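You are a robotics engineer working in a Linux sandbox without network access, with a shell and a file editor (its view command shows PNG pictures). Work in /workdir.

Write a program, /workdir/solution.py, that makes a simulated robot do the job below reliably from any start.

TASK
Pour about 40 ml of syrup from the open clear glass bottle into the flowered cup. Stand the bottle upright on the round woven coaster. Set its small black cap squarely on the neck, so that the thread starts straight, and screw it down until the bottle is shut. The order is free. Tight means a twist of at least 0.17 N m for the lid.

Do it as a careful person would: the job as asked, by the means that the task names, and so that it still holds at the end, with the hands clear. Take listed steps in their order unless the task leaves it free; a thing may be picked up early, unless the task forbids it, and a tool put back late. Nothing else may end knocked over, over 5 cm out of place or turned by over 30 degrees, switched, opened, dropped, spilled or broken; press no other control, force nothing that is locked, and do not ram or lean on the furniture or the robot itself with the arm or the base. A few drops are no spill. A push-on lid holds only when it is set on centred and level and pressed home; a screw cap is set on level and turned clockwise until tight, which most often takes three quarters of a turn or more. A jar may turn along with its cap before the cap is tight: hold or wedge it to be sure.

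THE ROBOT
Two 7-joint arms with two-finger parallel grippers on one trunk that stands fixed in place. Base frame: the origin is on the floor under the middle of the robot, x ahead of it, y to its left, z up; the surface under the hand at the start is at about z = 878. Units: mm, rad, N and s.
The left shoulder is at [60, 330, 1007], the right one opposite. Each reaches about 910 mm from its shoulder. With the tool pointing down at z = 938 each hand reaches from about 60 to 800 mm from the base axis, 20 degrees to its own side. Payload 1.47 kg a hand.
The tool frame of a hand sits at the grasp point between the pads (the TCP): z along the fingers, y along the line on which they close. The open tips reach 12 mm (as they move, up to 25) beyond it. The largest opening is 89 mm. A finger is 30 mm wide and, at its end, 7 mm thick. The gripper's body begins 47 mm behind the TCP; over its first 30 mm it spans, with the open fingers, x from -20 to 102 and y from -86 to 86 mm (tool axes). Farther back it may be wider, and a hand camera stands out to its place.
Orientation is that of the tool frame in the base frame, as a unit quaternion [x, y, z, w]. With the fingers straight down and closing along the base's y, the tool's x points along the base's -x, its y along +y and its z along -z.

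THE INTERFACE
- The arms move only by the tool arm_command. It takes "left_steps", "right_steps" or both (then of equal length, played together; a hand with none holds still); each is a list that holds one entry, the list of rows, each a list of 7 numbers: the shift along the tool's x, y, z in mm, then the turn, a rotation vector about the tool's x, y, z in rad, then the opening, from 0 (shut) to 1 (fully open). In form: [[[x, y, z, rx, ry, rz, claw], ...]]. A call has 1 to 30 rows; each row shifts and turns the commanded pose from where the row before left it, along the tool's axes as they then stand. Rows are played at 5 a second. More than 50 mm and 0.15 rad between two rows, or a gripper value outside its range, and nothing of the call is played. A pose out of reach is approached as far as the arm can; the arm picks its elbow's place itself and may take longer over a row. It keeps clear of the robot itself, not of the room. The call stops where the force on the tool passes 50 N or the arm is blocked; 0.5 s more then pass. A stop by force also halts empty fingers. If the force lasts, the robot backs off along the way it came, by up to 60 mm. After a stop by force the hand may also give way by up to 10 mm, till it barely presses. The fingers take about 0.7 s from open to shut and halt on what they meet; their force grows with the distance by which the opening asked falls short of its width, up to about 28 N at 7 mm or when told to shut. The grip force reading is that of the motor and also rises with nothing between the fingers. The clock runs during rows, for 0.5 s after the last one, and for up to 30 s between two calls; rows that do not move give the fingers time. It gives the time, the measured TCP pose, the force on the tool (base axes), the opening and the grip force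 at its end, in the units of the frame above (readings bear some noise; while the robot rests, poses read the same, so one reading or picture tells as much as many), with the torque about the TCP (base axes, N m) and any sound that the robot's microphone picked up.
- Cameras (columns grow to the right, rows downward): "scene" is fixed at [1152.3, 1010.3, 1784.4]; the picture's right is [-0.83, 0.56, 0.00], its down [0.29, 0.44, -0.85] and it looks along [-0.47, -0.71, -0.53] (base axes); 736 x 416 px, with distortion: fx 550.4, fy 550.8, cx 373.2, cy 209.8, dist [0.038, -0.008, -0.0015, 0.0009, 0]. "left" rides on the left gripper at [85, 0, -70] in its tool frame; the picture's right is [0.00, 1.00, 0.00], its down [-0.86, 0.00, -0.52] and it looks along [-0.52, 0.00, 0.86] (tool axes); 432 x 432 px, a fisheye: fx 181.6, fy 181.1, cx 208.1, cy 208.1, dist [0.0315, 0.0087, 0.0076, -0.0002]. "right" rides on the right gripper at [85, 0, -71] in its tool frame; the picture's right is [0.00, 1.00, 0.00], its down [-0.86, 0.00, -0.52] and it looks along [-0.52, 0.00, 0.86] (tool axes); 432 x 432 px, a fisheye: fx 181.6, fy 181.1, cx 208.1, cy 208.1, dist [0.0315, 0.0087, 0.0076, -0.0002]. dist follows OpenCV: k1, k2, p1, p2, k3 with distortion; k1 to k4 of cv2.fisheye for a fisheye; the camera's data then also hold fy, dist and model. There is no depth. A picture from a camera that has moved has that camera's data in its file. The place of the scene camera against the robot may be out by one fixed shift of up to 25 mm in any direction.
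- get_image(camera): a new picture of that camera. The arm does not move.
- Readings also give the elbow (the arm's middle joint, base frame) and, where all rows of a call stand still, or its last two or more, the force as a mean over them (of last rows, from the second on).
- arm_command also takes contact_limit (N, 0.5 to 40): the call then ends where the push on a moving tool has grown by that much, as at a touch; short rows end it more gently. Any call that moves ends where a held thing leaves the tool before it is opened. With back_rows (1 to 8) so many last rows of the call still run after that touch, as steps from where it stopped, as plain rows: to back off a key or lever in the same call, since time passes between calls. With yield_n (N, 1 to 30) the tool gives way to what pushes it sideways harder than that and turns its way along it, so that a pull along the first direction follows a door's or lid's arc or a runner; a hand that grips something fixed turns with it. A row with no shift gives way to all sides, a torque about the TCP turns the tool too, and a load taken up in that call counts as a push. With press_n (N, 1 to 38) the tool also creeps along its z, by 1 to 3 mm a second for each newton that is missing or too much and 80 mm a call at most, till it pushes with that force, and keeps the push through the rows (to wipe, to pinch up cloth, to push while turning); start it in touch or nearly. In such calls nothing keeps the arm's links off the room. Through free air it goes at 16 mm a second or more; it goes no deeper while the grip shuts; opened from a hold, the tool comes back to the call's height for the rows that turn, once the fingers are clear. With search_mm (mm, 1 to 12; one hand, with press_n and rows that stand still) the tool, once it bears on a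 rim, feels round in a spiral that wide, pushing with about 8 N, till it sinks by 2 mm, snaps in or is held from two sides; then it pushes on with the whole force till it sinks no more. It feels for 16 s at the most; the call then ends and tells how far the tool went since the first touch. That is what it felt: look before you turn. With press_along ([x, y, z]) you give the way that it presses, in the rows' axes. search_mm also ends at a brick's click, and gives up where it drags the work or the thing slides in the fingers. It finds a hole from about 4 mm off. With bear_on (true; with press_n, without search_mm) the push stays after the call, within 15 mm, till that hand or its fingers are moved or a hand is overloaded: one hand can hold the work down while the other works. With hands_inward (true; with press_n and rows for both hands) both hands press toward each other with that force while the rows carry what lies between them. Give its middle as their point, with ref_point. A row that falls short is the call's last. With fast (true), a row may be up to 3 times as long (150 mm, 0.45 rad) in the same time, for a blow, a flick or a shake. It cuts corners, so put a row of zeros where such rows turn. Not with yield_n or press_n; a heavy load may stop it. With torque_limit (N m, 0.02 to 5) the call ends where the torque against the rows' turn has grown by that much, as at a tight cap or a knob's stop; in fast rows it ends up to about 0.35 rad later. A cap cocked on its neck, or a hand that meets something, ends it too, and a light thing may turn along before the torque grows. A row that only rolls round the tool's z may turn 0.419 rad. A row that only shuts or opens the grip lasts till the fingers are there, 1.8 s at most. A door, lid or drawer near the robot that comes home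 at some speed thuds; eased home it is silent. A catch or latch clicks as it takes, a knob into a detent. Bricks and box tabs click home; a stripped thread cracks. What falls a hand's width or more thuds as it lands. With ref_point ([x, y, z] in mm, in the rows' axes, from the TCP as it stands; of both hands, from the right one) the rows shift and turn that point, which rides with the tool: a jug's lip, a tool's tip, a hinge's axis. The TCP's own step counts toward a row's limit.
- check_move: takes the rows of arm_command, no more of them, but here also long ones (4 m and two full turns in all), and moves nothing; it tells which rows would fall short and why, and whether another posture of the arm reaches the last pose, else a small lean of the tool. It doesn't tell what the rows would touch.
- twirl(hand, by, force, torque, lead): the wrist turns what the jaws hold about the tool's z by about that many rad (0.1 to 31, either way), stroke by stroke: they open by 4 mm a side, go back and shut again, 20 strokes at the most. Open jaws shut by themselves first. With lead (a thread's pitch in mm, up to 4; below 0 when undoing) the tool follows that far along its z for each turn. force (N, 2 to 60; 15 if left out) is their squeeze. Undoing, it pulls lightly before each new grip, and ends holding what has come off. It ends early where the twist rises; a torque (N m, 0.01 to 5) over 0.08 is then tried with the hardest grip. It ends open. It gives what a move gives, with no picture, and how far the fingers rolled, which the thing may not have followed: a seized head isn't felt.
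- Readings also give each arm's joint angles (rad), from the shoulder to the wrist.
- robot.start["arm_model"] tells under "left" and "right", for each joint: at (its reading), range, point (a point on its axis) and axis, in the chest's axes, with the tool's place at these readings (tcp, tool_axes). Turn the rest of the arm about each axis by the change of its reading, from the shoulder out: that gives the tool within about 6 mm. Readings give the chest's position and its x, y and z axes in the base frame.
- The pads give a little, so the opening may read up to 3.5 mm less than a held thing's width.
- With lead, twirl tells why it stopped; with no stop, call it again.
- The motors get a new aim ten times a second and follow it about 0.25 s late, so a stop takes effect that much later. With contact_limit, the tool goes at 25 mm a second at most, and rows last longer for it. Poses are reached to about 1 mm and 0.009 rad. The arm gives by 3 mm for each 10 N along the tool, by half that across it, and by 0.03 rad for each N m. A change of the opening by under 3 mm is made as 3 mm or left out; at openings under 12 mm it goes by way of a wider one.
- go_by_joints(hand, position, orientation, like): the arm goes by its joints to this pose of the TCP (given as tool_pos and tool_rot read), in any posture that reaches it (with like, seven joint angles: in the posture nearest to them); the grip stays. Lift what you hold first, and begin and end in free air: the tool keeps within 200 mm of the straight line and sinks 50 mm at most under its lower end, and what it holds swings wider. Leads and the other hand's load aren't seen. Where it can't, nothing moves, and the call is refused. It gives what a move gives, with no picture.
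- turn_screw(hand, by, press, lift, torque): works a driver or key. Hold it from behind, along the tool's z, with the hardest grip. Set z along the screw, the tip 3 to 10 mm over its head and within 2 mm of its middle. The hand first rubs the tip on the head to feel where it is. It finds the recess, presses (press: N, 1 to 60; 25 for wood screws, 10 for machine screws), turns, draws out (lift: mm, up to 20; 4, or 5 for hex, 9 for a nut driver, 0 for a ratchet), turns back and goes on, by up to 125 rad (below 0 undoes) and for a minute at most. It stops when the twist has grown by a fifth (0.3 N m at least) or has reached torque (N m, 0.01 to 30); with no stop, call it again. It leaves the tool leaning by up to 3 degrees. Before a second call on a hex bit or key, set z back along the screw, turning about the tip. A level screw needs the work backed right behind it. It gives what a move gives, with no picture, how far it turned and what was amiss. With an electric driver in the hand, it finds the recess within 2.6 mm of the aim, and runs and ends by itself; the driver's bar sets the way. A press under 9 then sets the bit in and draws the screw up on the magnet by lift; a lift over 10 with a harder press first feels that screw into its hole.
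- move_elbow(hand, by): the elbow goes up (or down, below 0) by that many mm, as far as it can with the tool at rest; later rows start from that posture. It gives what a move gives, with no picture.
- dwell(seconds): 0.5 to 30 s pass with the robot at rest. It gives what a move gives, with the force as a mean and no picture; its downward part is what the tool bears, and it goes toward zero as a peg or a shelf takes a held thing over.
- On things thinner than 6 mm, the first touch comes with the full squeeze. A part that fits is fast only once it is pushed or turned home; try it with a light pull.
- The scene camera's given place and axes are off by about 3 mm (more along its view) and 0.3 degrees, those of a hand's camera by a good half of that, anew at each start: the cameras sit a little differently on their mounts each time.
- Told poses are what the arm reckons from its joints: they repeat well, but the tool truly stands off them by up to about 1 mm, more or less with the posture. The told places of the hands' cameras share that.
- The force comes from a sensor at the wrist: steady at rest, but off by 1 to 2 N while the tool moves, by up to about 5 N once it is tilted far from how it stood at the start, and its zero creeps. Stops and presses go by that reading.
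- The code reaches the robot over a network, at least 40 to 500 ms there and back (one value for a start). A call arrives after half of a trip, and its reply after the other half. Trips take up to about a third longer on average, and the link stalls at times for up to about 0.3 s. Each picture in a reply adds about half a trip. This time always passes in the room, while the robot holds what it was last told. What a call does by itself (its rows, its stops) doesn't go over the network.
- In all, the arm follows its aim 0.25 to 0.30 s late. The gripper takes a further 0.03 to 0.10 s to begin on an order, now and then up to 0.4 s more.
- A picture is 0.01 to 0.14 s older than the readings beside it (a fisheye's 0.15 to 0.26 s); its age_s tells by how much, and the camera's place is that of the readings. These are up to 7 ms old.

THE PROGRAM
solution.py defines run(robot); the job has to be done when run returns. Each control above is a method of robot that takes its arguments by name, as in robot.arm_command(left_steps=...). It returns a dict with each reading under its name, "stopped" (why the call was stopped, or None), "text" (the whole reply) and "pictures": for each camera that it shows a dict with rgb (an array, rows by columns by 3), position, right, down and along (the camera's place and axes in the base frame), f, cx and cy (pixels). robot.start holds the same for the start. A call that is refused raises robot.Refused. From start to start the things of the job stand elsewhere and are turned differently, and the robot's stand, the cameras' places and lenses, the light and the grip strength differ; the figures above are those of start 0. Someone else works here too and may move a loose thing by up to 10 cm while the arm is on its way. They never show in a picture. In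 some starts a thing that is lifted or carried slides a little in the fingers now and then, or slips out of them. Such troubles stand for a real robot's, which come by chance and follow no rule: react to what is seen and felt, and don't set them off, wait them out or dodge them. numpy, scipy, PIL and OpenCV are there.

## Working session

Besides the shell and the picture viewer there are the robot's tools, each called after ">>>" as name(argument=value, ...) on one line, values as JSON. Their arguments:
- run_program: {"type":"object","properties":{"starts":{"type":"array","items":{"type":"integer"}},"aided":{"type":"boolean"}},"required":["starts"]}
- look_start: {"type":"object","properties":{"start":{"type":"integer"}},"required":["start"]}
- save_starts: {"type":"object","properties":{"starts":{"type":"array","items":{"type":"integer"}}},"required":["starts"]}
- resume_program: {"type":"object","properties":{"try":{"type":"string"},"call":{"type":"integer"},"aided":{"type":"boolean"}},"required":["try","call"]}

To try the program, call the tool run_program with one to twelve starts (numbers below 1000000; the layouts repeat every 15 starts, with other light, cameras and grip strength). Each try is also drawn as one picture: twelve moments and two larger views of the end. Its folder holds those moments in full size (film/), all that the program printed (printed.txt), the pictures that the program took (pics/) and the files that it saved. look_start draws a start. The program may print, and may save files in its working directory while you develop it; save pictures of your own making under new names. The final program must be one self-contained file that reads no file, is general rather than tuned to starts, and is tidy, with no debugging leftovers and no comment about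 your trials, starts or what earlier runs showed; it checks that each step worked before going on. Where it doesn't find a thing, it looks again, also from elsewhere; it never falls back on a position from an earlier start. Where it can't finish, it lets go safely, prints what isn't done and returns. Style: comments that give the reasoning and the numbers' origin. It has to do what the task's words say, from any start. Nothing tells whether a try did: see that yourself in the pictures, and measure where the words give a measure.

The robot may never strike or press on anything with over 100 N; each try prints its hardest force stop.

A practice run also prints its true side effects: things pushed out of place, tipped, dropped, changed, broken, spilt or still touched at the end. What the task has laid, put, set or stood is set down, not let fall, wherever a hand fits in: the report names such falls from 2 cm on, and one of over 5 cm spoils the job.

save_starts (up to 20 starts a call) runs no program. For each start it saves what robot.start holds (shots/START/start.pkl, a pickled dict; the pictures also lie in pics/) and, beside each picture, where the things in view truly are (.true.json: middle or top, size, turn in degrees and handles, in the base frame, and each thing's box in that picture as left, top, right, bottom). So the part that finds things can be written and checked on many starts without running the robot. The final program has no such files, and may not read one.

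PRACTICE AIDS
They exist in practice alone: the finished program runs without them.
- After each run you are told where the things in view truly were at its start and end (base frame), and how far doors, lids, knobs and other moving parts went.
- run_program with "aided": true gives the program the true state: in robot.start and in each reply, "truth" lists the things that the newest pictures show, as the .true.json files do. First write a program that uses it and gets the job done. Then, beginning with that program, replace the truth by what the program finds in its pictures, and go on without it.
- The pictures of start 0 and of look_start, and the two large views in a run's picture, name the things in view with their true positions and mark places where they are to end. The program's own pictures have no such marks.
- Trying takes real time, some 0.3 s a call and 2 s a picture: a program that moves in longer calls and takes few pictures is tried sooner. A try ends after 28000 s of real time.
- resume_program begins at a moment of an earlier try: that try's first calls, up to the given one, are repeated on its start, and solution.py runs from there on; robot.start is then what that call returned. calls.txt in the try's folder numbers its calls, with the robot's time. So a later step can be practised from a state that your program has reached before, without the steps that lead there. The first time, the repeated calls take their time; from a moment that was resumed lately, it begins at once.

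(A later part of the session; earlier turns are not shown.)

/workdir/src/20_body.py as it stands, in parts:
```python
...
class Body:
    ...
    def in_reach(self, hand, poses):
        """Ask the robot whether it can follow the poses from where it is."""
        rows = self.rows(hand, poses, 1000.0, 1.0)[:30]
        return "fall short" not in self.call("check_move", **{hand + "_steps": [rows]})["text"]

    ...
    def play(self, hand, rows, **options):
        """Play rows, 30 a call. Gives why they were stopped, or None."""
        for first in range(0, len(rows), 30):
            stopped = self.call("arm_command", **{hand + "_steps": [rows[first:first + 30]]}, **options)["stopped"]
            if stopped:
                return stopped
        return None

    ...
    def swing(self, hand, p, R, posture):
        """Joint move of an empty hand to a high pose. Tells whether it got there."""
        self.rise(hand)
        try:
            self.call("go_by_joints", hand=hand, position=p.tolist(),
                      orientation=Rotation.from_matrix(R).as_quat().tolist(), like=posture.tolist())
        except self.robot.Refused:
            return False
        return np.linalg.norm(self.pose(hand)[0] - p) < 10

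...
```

>>> run_program(starts=[0,1,2], aided=true)

```text
start 0: the program ran to its end; ended at 19 s after 12 calls; force stops 0; side effects: none; picture: runs/008_start0/film.png
truly, at the start (base frame, mm): syrup bottle middle [902.0, 121.0, 971.0], turned -55.0 degrees; floral cup middle [458.0, 348.0, 914.0], turned 83.0 degrees; woven coaster middle [361.0, -11.0, 883.0], turned 139.0 degrees; lid middle [530.0, 0.0, 891.0], turned -90.0 degrees
truly, at the end (base frame, mm): syrup bottle middle [902.0, 121.0, 971.0], turned -55.0 degrees; floral cup middle [458.0, 348.0, 914.0], turned 83.0 degrees; woven coaster middle [361.0, -11.0, 883.0], turned 139.0 degrees; lid middle [530.0, 0.0, 891.0], turned -90.0 degrees
Traceback (most recent call last):
  File "solution.py", line 502, in run
    b.go_to_one_of(h,[view_pose(bot+UP*30,az+s*rad(o),rad(e),330) for e in els for o in offs]); b.picture(h)
    ~~~~~~~~~~~~~~^^^^^^^^^^^^^^^^^^^^^^^^^^^^^^^^^^^^^^^^^^^^^^^^^^^^^^^^^^^^^^^^^^^^^^^^^^^^
  File "solution.py", line 452, in go_to_one_of
    plan = self.begin(sorted(plans, key=lambda plan: plan.cost))
  File "solution.py", line 379, in begin
    raise Setback("no clear way for the arm")
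<run_path>.Setback: no clear way for the arm

start 1: the program ran to its end; ended at 46 s after 35 calls; force stops 0; side effects: none; picture: runs/008_start1/film.png
truly, at the start (base frame, mm): syrup bottle middle [497.0, -187.0, 971.0], turned -42.0 degrees; floral cup middle [685.0, -104.0, 914.0], turned 57.0 degrees; woven coaster middle [415.0, 110.0, 883.0], turned -76.0 degrees; lid middle [580.0, -200.0, 891.0], turned -90.0 degrees
truly, at the end (base frame, mm): syrup bottle middle [497.0, -187.0, 971.0], turned -42.0 degrees; floral cup middle [685.0, -104.0, 914.0], turned 57.0 degrees; woven coaster middle [415.0, 110.0, 883.0], turned -76.0 degrees; lid middle [580.0, -200.0, 891.0], turned -90.0 degrees
truly, parts that move: salt mill top turns from 0 (shut) to 360 (open) degrees: 0 at the start, 0 to 0 on the way, 0 at the end

start 2: the program ran to its end; ended at 20 s after 13 calls; force stops 0; side effects: none; picture: runs/008_start2/film.png
truly, at the start (base frame, mm): syrup bottle middle [856.0, -224.0, 971.0], turned -128.0 degrees; floral cup middle [665.0, 177.0, 914.0], turned 126.0 degrees; woven coaster middle [467.0, -85.0, 883.0], turned 22.0 degrees
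truly, at the end (base frame, mm): syrup bottle middle [856.0, -224.0, 971.0], turned -128.0 degrees; floral cup middle [665.0, 177.0, 914.0], turned 126.0 degrees; woven coaster middle [467.0, -85.0, 883.0], turned 22.0 degrees; lid middle [630.0, -200.0, 891.0], turned -90.0 degrees
Traceback (most recent call last):
  File "solution.py", line 502, in run
    b.go_to_one_of(h,[view_pose(bot+UP*30,az+s*rad(o),rad(e),330) for e in els for o in offs]); b.picture(h)
    ~~~~~~~~~~~~~~^^^^^^^^^^^^^^^^^^^^^^^^^^^^^^^^^^^^^^^^^^^^^^^^^^^^^^^^^^^^^^^^^^^^^^^^^^^^
  File "solution.py", line 452, in go_to_one_of
    plan = self.begin(sorted(plans, key=lambda plan: plan.cost))
  File "solution.py", line 379, in begin
    raise Setback("no clear way for the arm")
<run_path>.Setback: no clear way for the arm
```

```bash
cd /workdir; for d in runs/00[89]* runs/010*; do cat $d/printed.txt; cut -d' ' -f4 $d/calls.txt | tr '\n' ' ' | sed 's/arm_command/A/g;s/go_by_joints/J/g;s/check_move/c/g;s/dwell get_image/P/g'; echo; done
```

```text
Traceback (most recent call last):
  File "solution.py", line 502, in run
    b.go_to_one_of(h,[view_pose(bot+UP*30,az+s*rad(o),rad(e),330) for e in els for o in offs]); b.picture(h)
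    ~~~~~~~~~~~~~~^^^^^^^^^^^^^^^^^^^^^^^^^^^^^^^^^^^^^^^^^^^^^^^^^^^^^^^^^^^^^^^^^^^^^^^^^^^^
  File "solution.py", line 452, in go_to_one_of
    plan = self.begin(sorted(plans, key=lambda plan: plan.cost))
  File "solution.py", line 379, in begin
    raise Setback("no clear way for the arm")
<run_path>.Setback: no clear way for the arm
J c J c P P P c A 
A J c J c P P P c A c A P c A P c A P c A P A J c A P 
Traceback (most recent call last):
  File "solution.py", line 502, in run
    b.go_to_one_of(h,[view_pose(bot+UP*30,az+s*rad(o),rad(e),330) for e in els for o in offs]); b.picture(h)
    ~~~~~~~~~~~~~~^^^^^^^^^^^^^^^^^^^^^^^^^^^^^^^^^^^^^^^^^^^^^^^^^^^^^^^^^^^^^^^^^^^^^^^^^^^^
  File "solution.py", line 452, in go_to_one_of
    plan = self.begin(sorted(plans, key=lambda plan: plan.cost))
  File "solution.py", line 379, in begin
    raise Setback("no clear way for the arm")
<run_path>.Setback: no clear way for the arm
A J c J c P P P c A 
cat: 'runs/010*/printed.txt': No such file or directory
cut: 'runs/010*/calls.txt': No such file or directory
```

```bash
cd /workdir && ls . src dev runs && cat src/00_head.py src/10_arm.py
```

```text
.:
__pycache__
dev
pics
runs
shots
solution.py
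src
start0

dev:
base.py
build.sh
d1.py
e1.py
e2.py
e3.py
e4.py
e5.py
e6.py
geo.py
logger.py
mk.sh
sheet.py
t1.py
t2.py
t3.py
t4.py

runs:
002_start13
003_start6
004_start6
005_start6
006_start6
007_start6
008_start0
008_start1
008_start2

src:
00_head.py
10_arm.py
20_body.py
30_view.py
"""Pour 40 ml of syrup into the cup, screw the cap on, stand the bottle on the coaster.

The left hand holds the bottle from the side with its camera underneath, where it
reads the syrup level through the glass. The right hand watches the cup and works
the cap from above. Every route is first rehearsed on a model of the arm, and every
thing is looked at again from close by just before it is used.

Units are mm, rad, N and s, in the robot's base frame, unless a name says otherwise.
"""
from collections import namedtuple
from itertools import product

import cv2
import numpy as np
from scipy import ndimage
from scipy.optimize import minimize
from scipy.spatial.transform import Rotation

rad = np.radians
UP = np.array([0.0, 0.0, 1.0])
HANDS = ("left", "right")
OTHER = {"left": "right", "right": "left"}
SIDE = {"left": 1.0, "right": -1.0}  # sign of y on a hand's own side

# ---- The things (sizes of the parts, heights from the foot) ----
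TABLE = 880.0  # nominal top; whatever is set down or picked low is guided by touch
BOTTLE_A, BOTTLE_B, BOTTLE_H = 37.5, 26.0, 183.0  # half axes of the oval body, height
SYRUP_A, SYRUP_B, SYRUP_FLOOR = 36.0, 24.5, 4.0  # the same inside the glass
NECK_R = 13.0
RING_R, RING_H = 16.0, 160.0  # the black collar, the only part of the neck that shows well
CUP_R, CUP_H, HANDLE_REACH = 35.0, 68.0, 76.0
CAP_R, CAP_H = 18.0, 22.0
COASTER_R, COASTER_H = 46.0, 6.0

# ---- The hand ----
FULL_OPENING = 89.0
LENS = np.array([85.0, 0.0, -70.0])  # the hand camera in the tool frame
LENS_TILT = rad(31)  # between its view and the fingers
TIP = 23.0  # how far the tips reach beyond the TCP when about 36 mm apart

# ---- How the bottle is held ----
# At 75 mm the pads are on the straight part of the body (it tapers from 100 mm on)
# and near its centre of mass. Pitched by 30 degrees and 6 mm short of the axis, the
# camera clears the table by 20 mm and the gripper's body the shoulder by 8 mm.
GRIP_H, GRIP_SHORT, GRIP_PITCH = 75.0, 6.0, rad(30)
SAFE_Z = 1220.0  # joint moves sink 50 mm and the camera hangs 105 mm: still over the bottle


class Setback(Exception):
    """A step did not work out; the caller looks again and retries."""


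class GiveUp(Exception):
    """The job cannot be finished."""


# ======================================================================= geometry

def heading(azimuth):
    return np.array([np.cos(azimuth), np.sin(azimuth), 0.0])


def azimuth_of(v):
    return float(np.arctan2(v[1], v[0]))


def wrap(angle, period=2 * np.pi):
    return (angle + period / 2) % period - period / 2


def at(place, z):
    """The point at height z over a place."""
    return np.array([place[0], place[1], z], float)


def apart(a, b):
    """Distance in plan."""
    return float(np.hypot(a[0] - b[0], a[1] - b[1]))


def turn(vector):
    return Rotation.from_rotvec(vector).as_matrix()


def turn_between(R0, R1):
    """Rotation vector from R0 to R1, in the axes of R0."""
    return Rotation.from_matrix(R0.T @ R1).as_rotvec()


def tool_axes(azimuth, pitch):
    """Fingers along `azimuth`, `pitch` below level, closing level, camera underneath."""
    z = heading(azimuth) * np.cos(pitch) - UP * np.sin(pitch)
    y = heading(azimuth + np.pi / 2)
    return np.column_stack([np.cross(y, z), y, z])


def view_pose(target, azimuth, elevation, distance):
    """Tool pose that shows `target` from `elevation`, clear of the fingers.

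    They cover the picture from 10 degrees off its middle, so the target is put 8
    degrees to the other side."""
    lens = target - distance * tool_axes(azimuth, elevation)[:, 2]
    R = tool_axes(azimuth, elevation + LENS_TILT - rad(8))
    return lens - R @ LENS, R


def side_grip(foot, azimuth):
    """Tool pose that holds an upright bottle whose foot is at `foot`."""
    return foot + GRIP_H * UP - GRIP_SHORT * heading(azimuth), tool_axes(azimuth, GRIP_PITCH)


# The held bottle in the tool frame: its foot, and its axes (x ahead, z up its axis).
HELD_AXES = tool_axes(0.0, GRIP_PITCH).T
HELD_FOOT = HELD_AXES @ np.array([GRIP_SHORT, 0.0, -GRIP_H])


def in_steps(start, poses, step, angle):
    """The poses, with enough in between that none is more than a step from the last."""
    (p0, R0), out = start, []
    for p1, R1, *rest in poses:
        w = turn_between(R0, R1)
        n = max(1, int(np.ceil(max(np.linalg.norm(p1 - p0) / step, np.linalg.norm(w) / angle))))
        shares = np.arange(1, n + 1) / n
        for share, R in zip(shares, R0 @ turn(shares[:, None] * w)):
            out.append((p0 + (p1 - p0) * share, R, *rest))
        p0, R0 = p1, R1
    return out


# ===================================================================== arm model

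# Balls (x, y, z, radius) in the tool frame that cover the hand, after the gripper's data.
FINGER_BALLS = [(0, s * 47, 2, 16) for s in (-1, 1)]
HAND_BALLS = np.array(
    FINGER_BALLS
    + [(0, s * 52, -30, 17) for s in (-1, 1)] + [(0, s * 72, -55, 14) for s in (-1, 1)]  # linkage
    + [(3, s * 28, -82, 34) for s in (-1, 1)] + [(3, 0, -125, 52), (-35, 0, -100, 27)]  # body
    + [(92, 0, -82, 21), (60, 0, -105, 14)]  # camera and stalk
    + [(0, 0, -175, 50), (0, 0, -240, 55)], float)  # wrist
LINK_RADII = np.array([65.0, 60.0, 65.0, 70.0, 75.0, 65.0])  # wrist joint to upper arm
BALL_RADII = np.concatenate([HAND_BALLS[:, 3], LINK_RADII])
BOTTLE_BALLS = np.array([(*(HELD_FOOT + HELD_AXES[:, 2] * h), r)
                         for h, r in ((18, 42), (60, 38), (100, 38), (135, 27), (168, 18))])

# Starting guesses that lead to each kind of posture: three places of the elbow,
# and the wrist bent either way to either side.
POSTURE_SEEDS = np.array([
    (j1, 0.2, j3, 1.7, s * j5, j6, s * j7)
    for j1, j3 in ((0.9, -0.6), (0.3, 0.0), (-0.3, 0.6)) for s in (-1, 1)
    for j5, j6, j7 in ((0.7, -0.6, 2.5), (1.9, -0.8, 1.2), (1.2, 0.6, 1.8), (2.4, 0.4, 0.6),
                       (0.1, 1.4, 2.2), (0.1, 1.4, 0.7))])


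class Arm:
    """Kinematics of one arm, for many postures at once (arrays of n by 7 angles)."""

    def __init__(self, model, chest, chest_axes):
        self.zero = np.array(model["at"])
        self.low, self.high = np.array(model["range"]).T
        self.points = np.array(model["point"]) @ chest_axes + chest
        axes = np.array(model["axis"]) @ chest_axes
        self.axes = axes / np.linalg.norm(axes, axis=1, keepdims=True)
        self.tcp = np.array(model["tcp"]) @ chest_axes + chest
        self.tool = Rotation.from_matrix((np.array(model["tool_axes"]) @ chest_axes).T).as_matrix()
        self.cross = np.array([np.cross(np.eye(3), a) for a in self.axes])
        self.shoulder = self.points[1]

    def forward(self, Q):
        """TCP, tool axes, and a point and the direction of each joint's axis."""
        change = (Q - self.zero)[..., None, None]
        turns = np.eye(3) + np.sin(change) * self.cross + (1 - np.cos(change)) * (self.cross @ self.cross)
        R, shift = np.tile(np.eye(3), (len(Q), 1, 1)), np.zeros((len(Q), 3))
        points, axes = np.zeros((2, len(Q), 7, 3))
        for j in range(7):
            points[:, j], axes[:, j] = R @ self.points[j] + shift, R @ self.axes[j]
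            R = R @ turns[:, j]
            shift = points[:, j] - R @ self.points[j]
        return R @ self.tcp + shift, R @ self.tool, points, axes

    def solve(self, p, R, Q, rounds, margin):
        """Move Q by least joint motion to the poses, as the robot does. Gives Q, reached."""
        low, high, scale = self.low + margin, self.high - margin, 300.0  # mm that weigh as 1 rad
        for done in range(rounds + 1):
            tcp, tool, points, axes = self.forward(Q)
            twist = Rotation.from_matrix(R @ tool.transpose(0, 2, 1)).as_rotvec()
            error = np.hstack([(p - tcp) / scale, twist])
            reached = np.linalg.norm(error, axis=1) < 4e-3
            if done == rounds or reached.all():
                return Q, reached
            J = np.concatenate([np.cross(axes, tcp[:, None] - points) / scale, axes], axis=2)
            for _ in range(2):  # the second pass leaves out joints that push against their end
                normal = J.transpose(0, 2, 1) @ J + 1e-3 * np.eye(6)
                step = (J @ np.linalg.solve(normal, error[..., None]))[..., 0]
                J = J * ~((Q <= low) & (step < 0) | (Q >= high) & (step > 0))[..., None]
            step /= np.maximum(1.0, 2 * np.abs(step).max(axis=1, keepdims=True))
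            Q = np.clip(Q + step, low, high)

    def postures(self, p, R):
        """Distinct elbow-up postures that reach a pose."""
        Q, good = self.solve(p, R, POSTURE_SEEDS, 40, 0.15)
        good &= (self.forward(Q)[2][:, 3, 2] > self.shoulder[2] + 100) & (np.abs(Q[:, [0, 2]]).max(axis=1) < 2)
        distinct = []
        for q in Q[good]:
            if all(np.abs(q - known).max() > 0.7 for known in distinct):
                distinct.append(q)
        return distinct

    def balls(self, Q):
        """Centres of the balls that cover hand and arm; also the TCP and tool axes."""
        tcp, tool, points, _ = self.forward(Q)
        elbow, wrist = points[:, 3], points[:, 5]
        links = [wrist + (elbow - wrist) * s for s in (0, 0.3, 0.55, 0.8, 1)] + [(elbow + self.shoulder) / 2]
        hand = tcp[:, None] + HAND_BALLS[:, :3] @ tool.transpose(0, 2, 1)
        return np.concatenate([hand, np.stack(links, axis=1)], axis=1), tcp, tool


# ====================================================================== planning

# A route is a list of (position, axes, mode) with a cost and whatever describes it.
# The mode tells how the bottle counts on the way to that pose.
FREE, CLOSE, LOADED = range(3)  # an obstacle; about to be gripped; riding in the hand
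Route = namedtuple("Route", "poses cost about")
Plan = namedtuple("Plan", "cost hand route posture")  # posture None: start as the arm stands
Post = namedtuple("Post", "place radius top")  # an upright cylinder to keep off


def gap_to_posts(centres, radii, posts):
    """Smallest gap between each set of balls and the posts."""
    gap = np.full(len(centres), np.inf)
    for post in posts:
        aside = np.linalg.norm(centres[..., :2] - post.place[:2], axis=-1) - post.radius
        above = centres[..., 2] - post.top
        gap = np.minimum(gap, (np.hypot(np.maximum(aside, 0), np.maximum(above, 0)) - radii).min(axis=1))
    return gap


class Room:
    """What one arm has to keep clear of."""

    def __init__(self, things, bottle, robot_posts, other_arm, far_x):
        self.things, self.bottle = things, bottle
        self.robot_posts, self.other_arm, self.far_x = robot_posts, other_arm, far_x

    def gap(self, arm, Q, modes):
        centres, tcp, tool = arm.balls(Q)
        # Tips and linkage go near the table only on purpose, so they are left out of that.
        over_table = (centres[..., 2] - BALL_RADII - TABLE)[:, 4:].min(axis=1)
        low = centres[..., 2] - BALL_RADII < TABLE + 310  # the tallest thing on the far tray
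        before_tray = np.where(low, self.far_x - centres[..., 0] - BALL_RADII, np.inf).min(axis=1)
        between = np.linalg.norm(centres[:, :, None] - self.other_arm, axis=-1)
        gap = np.min([over_table + 10, before_tray, gap_to_posts(centres, BALL_RADII, self.things),
                      gap_to_posts(centres[:, :-3], BALL_RADII[:-3], self.robot_posts),
                      (between - BALL_RADII[:, None] - BALL_RADII).min(axis=(1, 2))], axis=0)
        gap = np.where(modes == FREE, np.minimum(gap, gap_to_posts(centres, BALL_RADII, self.bottle)), gap)
        load = tcp[:, None] + BOTTLE_BALLS[:, :3] @ tool.transpose(0, 2, 1)
        load_gap = np.minimum(gap_to_posts(load, BOTTLE_BALLS[:, 3], self.things),
                              self.far_x - (load[..., 0] + BOTTLE_BALLS[:, 3]).max(axis=1))
        return np.where(modes == LOADED, np.minimum(gap, load_gap), gap)


def rehearse(arm, room, tracks, Q):
    """Follow each track of poses from its posture; gives a cost, infinite where it fails.

    The robot's own solver differs a little from this one, so routes that come near a
    joint's end, full stretch or an obstacle, or that whip a joint round, cost more."""
    n = len(tracks)
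    Q, lengths = np.array(Q), np.array([len(track) for track in tracks])
    margin, gap, bend, whip = np.full(n, 0.5), np.full(n, 25.0), np.full(n, 30.0), np.zeros(n)
    alive = np.ones(n, bool)
    for t in range(lengths.max()):
        live = np.flatnonzero(alive & (lengths > t))
        if not len(live):
            break
        p, R, modes = (np.array(part) for part in zip(*(tracks[i][t] for i in live)))
        q, reached = arm.solve(p, R, Q[live], 6, 0.02)
        whip[live] = np.maximum(whip[live], np.abs(q - Q[live]).max(axis=1))
        Q[live] = q
        margin[live] = np.minimum(margin[live], np.minimum(q - arm.low, arm.high - q).min(axis=1))
        gap[live] = np.minimum(gap[live], room.gap(arm, q, modes))
        stretch = np.linalg.norm(arm.forward(q)[2][:, 5] - arm.shoulder, axis=1)
        bend[live] = np.minimum(bend[live], 648.0 - stretch)  # upper arm and forearm in line
        alive[live] = reached & (gap[live] > 2) & (bend[live] > 3) & (whip[live] < 1.0)
    cost = 3 * (1 - margin / 0.5) ** 2 + 3 * (1 - gap / 25) ** 2 + 2 * (1 - bend / 30) ** 2 + 2 * whip
    return np.where(alive, cost, np.inf)
```

```bash
cd /workdir && cat src/20_body.py src/30_view.py dev/build.sh dev/logger.py dev/d1.py dev/geo.py dev/sheet.py
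```

```text
# ======================================================================== motion

class Body:
    """The robot with its latest readings, and moves that are planned and checked."""

    def __init__(self, robot):
        self.robot, self.now = robot, robot.start
        chest, axes = np.array(self.now["chest position"]), np.array(self.now["chest axes"])
        self.arms = {h: Arm(robot.start["arm_model"][h], chest, axes) for h in HANDS}
        self.claw = {h: 1.0 for h in HANDS}
        self.places = {}  # name -> where the thing was last seen; only things that stand free
        self.far_x = 940.0  # the tray of tall condiments stands beyond what the arms can grip

    # ---- readings

    def call(self, control, **arguments):
        reply = getattr(self.robot, control)(**arguments)
        if "left_tool_pos" in reply:
            self.now = reply
        return reply

    def pose(self, hand):
        return np.array(self.now[hand + "_tool_pos"]), Rotation.from_quat(self.now[hand + "_tool_rot"]).as_matrix()

    def joints(self, hand):
        return np.array(self.now[hand + "_joint angles"])

    def width(self, hand):
        return self.now[hand + "_grip_width"]

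    def picture(self, camera):
        """A new picture. It is up to 0.26 s old and the arm lags, so let the arm settle."""
        self.call("dwell", seconds=0.5)
        picture = self.call("get_image", camera=camera)["pictures"][camera]
        return View(picture, camera, self.now, self.arms)

    # ---- planning

    def room(self, hand, ignore=()):
        shapes = {"cup": ((CUP_R + 6, CUP_H + 2), (HANDLE_REACH, CUP_H - 6)),  # its handle may point anywhere
                  "cap": ((CAP_R + 4, CAP_H),)}
        things = [Post(self.places[name], r, TABLE + h) for name in shapes
                  if name in self.places and name not in ignore for r, h in shapes[name]]
        bottle = [Post(self.places["bottle"], r, self.places["bottle"][2] + h)
                  for r, h in ((BOTTLE_A, 120), (25, BOTTLE_H + 10)) if "bottle" in self.places]
        bases = [Post(arm.shoulder, 65, arm.shoulder[2] + 60) for arm in self.arms.values()]
        mast = Post(np.array([60.0, 0.0]), 45, 3000)
        other = self.arms[OTHER[hand]].balls(self.joints(OTHER[hand])[None])[0][0]
        return Room(things, bottle, bases + [mast], other, self.far_x)

    def plans(self, hand, routes, any_posture, ignore=()):
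        """The workable ways to follow one of the routes, cheapest first.

        With `any_posture` a route begins with a joint move to its first pose, which
        must be high up; otherwise it begins where the tool is."""
        arm, q_now = self.arms[hand], self.joints(hand)
        options, tracks, known = [], [], {}
        for route in routes:
            if any_posture:
                first = route.poses[0]
                key = tuple(np.round(np.append(first[0], first[1]), 3))
                if key not in known:
                    known[key] = arm.postures(*first[:2])
                postures = known[key]
            else:
                first, postures = (*self.pose(hand), route.poses[0][2]), [None]
            if postures:
                track = in_steps(first[:2], route.poses, 30.0, 0.12)
                options += [(route, q) for q in postures]
                tracks += [track] * len(postures)
        if not options:
            return []
        starts = np.array([q_now if q is None else q for _, q in options])
        costs = rehearse(arm, self.room(hand, ignore), tracks, starts)
        costs += 0.1 * np.abs(starts - q_now).max(axis=1)
        plans = [Plan(cost + route.cost, hand, route, q) for cost, (route, q) in zip(costs, options) if cost < np.inf]
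        return sorted(plans, key=lambda plan: plan.cost)

    def in_reach(self, hand, poses):
        """Ask the robot whether it can follow the poses from where it is."""
        rows = self.rows(hand, poses, 1000.0, 1.0)[:30]
        return "fall short" not in self.call("check_move", **{hand + "_steps": [rows]})["text"]

    def begin(self, plans):
        """Take up the cheapest plan that the robot also finds in reach, and return it."""
        for plan in plans[:6]:
            poses = plan.route.poses
            if plan.posture is not None:
                if not self.swing(plan.hand, *poses[0][:2], plan.posture):
                    continue
            if self.in_reach(plan.hand, poses):
                return plan
        raise Setback("no clear way for the arm")

    # ---- moves

    def rows(self, hand, poses, step, angle):
        p0, R0 = self.pose(hand)
        rows = []
        for p, R, *_ in in_steps((p0, R0), poses, step, angle):
            rows.append([*map(float, R0.T @ (p - p0)), *map(float, turn_between(R0, R)), self.claw[hand]])
            p0, R0 = p, R
        return rows

    def play(self, hand, rows, **options):
        """Play rows, 30 a call. Gives why they were stopped, or None."""
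        for first in range(0, len(rows), 30):
            stopped = self.call("arm_command", **{hand + "_steps": [rows[first:first + 30]]}, **options)["stopped"]
            if stopped:
                return stopped
        return None

    def still(self, hand, n):
        return [[0.0] * 6 + [self.claw[hand]]] * n

    def move(self, hand, poses, step=40.0, angle=0.13):
        """Follow the poses, at `step` and `angle` a row, and check the arrival."""
        stopped = self.play(hand, self.rows(hand, poses, step, angle))
        p, R = self.pose(hand)
        if stopped or np.linalg.norm(p - poses[-1][0]) > 6 or np.linalg.norm(turn_between(R, poses[-1][1])) > 0.04:
            raise Setback(f"the {hand} hand did not arrive ({stopped or 'out of reach'})")

    def shift(self, hand, by, step=20.0):
        p, R = self.pose(hand)
        self.move(hand, [(p + by, R)], step)

    def touch(self, hand, pose, force, step=2.0):
        """Creep toward a pose until something pushes back. Tells whether it did."""
        stopped = self.play(hand, self.rows(hand, [pose], step, 0.05), contact_limit=force)
        if stopped and "left the tool" in stopped:
            raise Setback("the thing slipped out of the fingers")
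        return bool(stopped)

    def grip(self, hand, opening):
        """Open or shut the fingers to `opening` mm; gives the width they stop at."""
        self.claw[hand] = float(np.clip(opening / FULL_OPENING, 0, 1))
        self.play(hand, self.still(hand, 1))
        return self.width(hand)

    def rise(self, hand):
        """Lift an empty hand to where joint moves are safe, drawing in if it is stretched."""
        p, R = self.pose(hand)
        if p[2] > SAFE_Z - 30:
            return
        inward = -heading(azimuth_of(p - self.arms[hand].shoulder))
        routes = [Route([(at(p + inward * d, SAFE_Z), R, FREE)], abs(d) / 100, None) for d in (0, 50, 100, 160, -60)]
        plans = self.plans(hand, routes, False)
        self.play(hand, self.rows(hand, (plans[0].route if plans else routes[1]).poses, 40.0, 0.13))

    def swing(self, hand, p, R, posture):
        """Joint move of an empty hand to a high pose. Tells whether it got there."""
        self.rise(hand)
        try:
            self.call("go_by_joints", hand=hand, position=p.tolist(),
                      orientation=Rotation.from_matrix(R).as_quat().tolist(), like=posture.tolist())
        except self.robot.Refused:
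            return False
        return np.linalg.norm(self.pose(hand)[0] - p) < 10

    def go_to_one_of(self, hand, poses):
        """Bring an empty hand to one of the poses (earlier ones preferred)."""
        direct = [Route([(p, R, FREE)], 0.3 * i, None) for i, (p, R) in enumerate(poses)]
        from_above = [Route([(at(p, max(p[2], SAFE_Z)), R, FREE), (p, R, FREE)], 0.3 * i + 1.0, None)
                      for i, (p, R) in enumerate(poses)]
        plans = self.plans(hand, direct, False) + self.plans(hand, from_above, True)
        plan = self.begin(sorted(plans, key=lambda plan: plan.cost))
        if np.linalg.norm(self.pose(hand)[0] - plan.route.poses[-1][0]) > 3 or plan.posture is None:
            self.move(hand, plan.route.poses[-1:])

    def park(self, hand):
        """Put an empty hand out of the other's way, high on its own side."""
        s = SIDE[hand]
        if s * self.pose(hand)[0][1] > 330 and self.pose(hand)[0][2] > SAFE_Z - 30:
            return
        self.go_to_one_of(hand, [(np.array([380.0, s * 400, SAFE_Z + 30]), tool_axes(-s * rad(a), rad(75)))
                                 for a in (50, 80, 20)])


# ====================================================================== pictures

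class View:
    """A picture with its camera's geometry."""

    def __init__(self, picture, camera, readings, arms):
        self.picture, self.camera = picture, camera
#!/bin/bash
# usage: build.sh [extra files]   -> solution.py
cd /workdir; cat src/*.py "$@" > solution.py; python3 -m py_compile solution.py

import pickle, traceback
np.set_printoptions(precision=2, suppress=True, linewidth=200)
class Logged:
    def __init__(s, robot): s._r=robot; s.start=robot.start; s.Refused=robot.Refused; s.log=[]; s.tag=''; s.truth={}; s._note(robot.start)
    def _note(s,r):
        for t in r.get('truth',[]):
            if t['name']=='lid' and t['centre'][0]>1000: continue
            s.truth[t['name']]=t
    def __getattr__(s,name):
        def f(**kw):
            r=getattr(s._r,name)(**kw); s.log.append((name,s.tag,kw,dict(r))); s._note(r); return r
        return f
    def save(s): pickle.dump((dict(s.start),s.log),open('log.pkl','wb'))

def run(robot):
    robot=Logged(robot); b=Body(robot); rng=np.random.default_rng(int(robot.start['left_tool_pos'][0]*10))
    try:
        T=lambda n: at(robot.truth[n]['centre'],TABLE)
        b.places={'bottle':T('syrup bottle'),'cup':T('floral cup')}
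        for h in HANDS:
            s=SIDE[h]; robot.tag='survey'
            b.go_to_one_of(h,[(np.array([520.,s*170,1250]),tool_axes(-s*rad(a),rad(80))) for a in (40,60,20)])
        for h in HANDS: b.picture(h)
        b.picture('scene')
        bot=T('syrup bottle')+[*rng.normal(size=2)*5,0]
        h='left' if bot[1]>0 else 'right'
        b.park(OTHER[h]); az=azimuth_of(bot-b.arms[h].shoulder); s=SIDE[h]
        for offs,els in (((-35,-20,-50),(75,65,55)),((10,20,-70),(55,45))):
            robot.tag='bottle'
            b.go_to_one_of(h,[view_pose(bot+UP*30,az+s*rad(o),rad(e),330) for e in els for o in offs]); b.picture(h)
        if h=='left': b.park(h)
        h='right'; s=-1
        for name,tag,d in (('floral cup','cup',260),('woven coaster','coaster',300),('lid','cap',250)):
            if name not in robot.truth: continue
            c=T(name)+[*rng.normal(size=2)*8,0]; az=azimuth_of(c-b.arms[h].shoulder); robot.tag=tag
            try:
                b.go_to_one_of(h,[view_pose(c+UP*(68 if tag=='cup' else 10),az+s*rad(o),rad(e),d) for e in (65,55,45,35) for o in (-30,0,30)]); b.picture(h)
            except Setback as e: print(tag,e)
    except Exception: traceback.print_exc(file=__import__('sys').stdout)
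    finally: robot.save()
import numpy as np, cv2, json, pickle
def loadpic(f):
    c=json.load(open(f[:-4]+'.json')); c={k:(np.array(v) if isinstance(v,list) else v) for k,v in c.items()}
    c['rgb']=cv2.imread(f)[:,:,::-1].copy(); return c
def project(pic,P):
    d=np.asarray(P,float)-pic['position']
    x,y,z=d@pic['right'],d@pic['down'],d@pic['along']; k=pic['dist']
    if pic['model']=='fisheye':
        r=np.hypot(x,y)+1e-9; t=np.arctan2(r,z); t2=t*t
        s=t*(1+t2*(k[0]+t2*(k[1]+t2*(k[2]+t2*k[3]))))/r
        u,v=x*s,y*s
    else:
        z=np.maximum(z,1e-3); x=x/z;y=y/z; r2=x*x+y*y; s=1+r2*(k[0]+r2*(k[1]+r2*k[4]))
        u=x*s+2*k[2]*x*y+k[3]*(r2+2*x*x); v=y*s+k[2]*(r2+2*y*y)+2*k[3]*x*y
    return np.stack([pic['cx']+pic['f']*u,pic['cy']+pic['fy']*v],-1)
def warp(pic,origin,eu,ev,nu,nv,interp=cv2.INTER_CUBIC):
    U,V=np.meshgrid(np.arange(nu),np.arange(nv))
    P=np.asarray(origin,float)+U[...,None]*np.asarray(eu,float)+V[...,None]*np.asarray(ev,float)
    uv=project(pic,P).astype(np.float32)
    return cv2.remap(pic['rgb'],uv[...,0],uv[...,1],interp)
def face(pic,c,w=120,z0=870,z1=1080,res=0.25,grid=True):
    "vertical plane through c facing the camera"
    d=np.array(c[:2])-pic['position'][:2]; d/=np.linalg.norm(d); e=np.array([d[1],-d[0],0])
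    im=warp(pic,np.array([c[0],c[1],z1])-e*w/2,e*res,[0,0,-res],int(w/res),int((z1-z0)/res))[:,:,::-1].copy()
    if grid:
        for z in range(int(np.ceil(z0/10))*10,int(z1),10):
            y=int((z1-z)/res); cv2.line(im,(0,y),(12,y),(0,255,0),1); cv2.putText(im,str(z),(14,y+4),0,0.35,(0,255,0),1)
        for x in range(-int(w/20)*10,int(w/2)+1,10):
            u=int((x+w/2)/res); cv2.line(im,(u,0),(u,10),(0,255,0),1)
    return im
import sys, cv2, numpy as np, os
def sheet(files,cols,out,scale=1.0,flip=False):
    ims=[]
    for f in files:
        im=cv2.imread(f) if isinstance(f,str) else f
        if flip and im.shape[0]==im.shape[1]: im=cv2.rotate(im,cv2.ROTATE_180)
        im=cv2.resize(im,None,fx=scale,fy=scale,interpolation=cv2.INTER_CUBIC if scale>1 else cv2.INTER_AREA)
        if isinstance(f,str): cv2.putText(im,os.path.basename(f)[:-4],(2,14),0,0.5,(0,255,0),1)
        ims.append(im)
    H=max(i.shape[0] for i in ims); W=max(i.shape[1] for i in ims)
    rows=(len(ims)+cols-1)//cols
    o=np.zeros((rows*H,cols*W,3),np.uint8)
    for k,i in enumerate(ims): o[k//cols*H:k//cols*H+i.shape[0],k%cols*W:k%cols*W+i.shape[1]]=i
    cv2.imwrite(out,o)
if __name__=='__main__':
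    d=sys.argv[1]; cols=int(sys.argv[2]); sc=float(sys.argv[3])
    import glob
    fs=[f for a in sys.argv[4:] for f in sorted(glob.glob(f'{d}/pics/{a}*.png'))]
    sheet(fs,cols,'/workdir/pics/s.png',sc,True)
```

```bash
cd /workdir && ls runs/008_start1/pics | head -30; cat runs/008_start1/printed.txt | head; python3 dev/sheet.py runs/008_start1 4 0.9 0
```

```text
000_left.json
000_left.png
000_right.json
000_right.png
000_scene.json
000_scene.png
009_left.json
009_left.png
011_right.json
011_right.png
013_scene.json
013_scene.png
019_right.json
019_right.png
024_right.json
024_right.png
029_right.json
029_right.png
033_right.json
033_right.png
041_right.json
041_right.png
```

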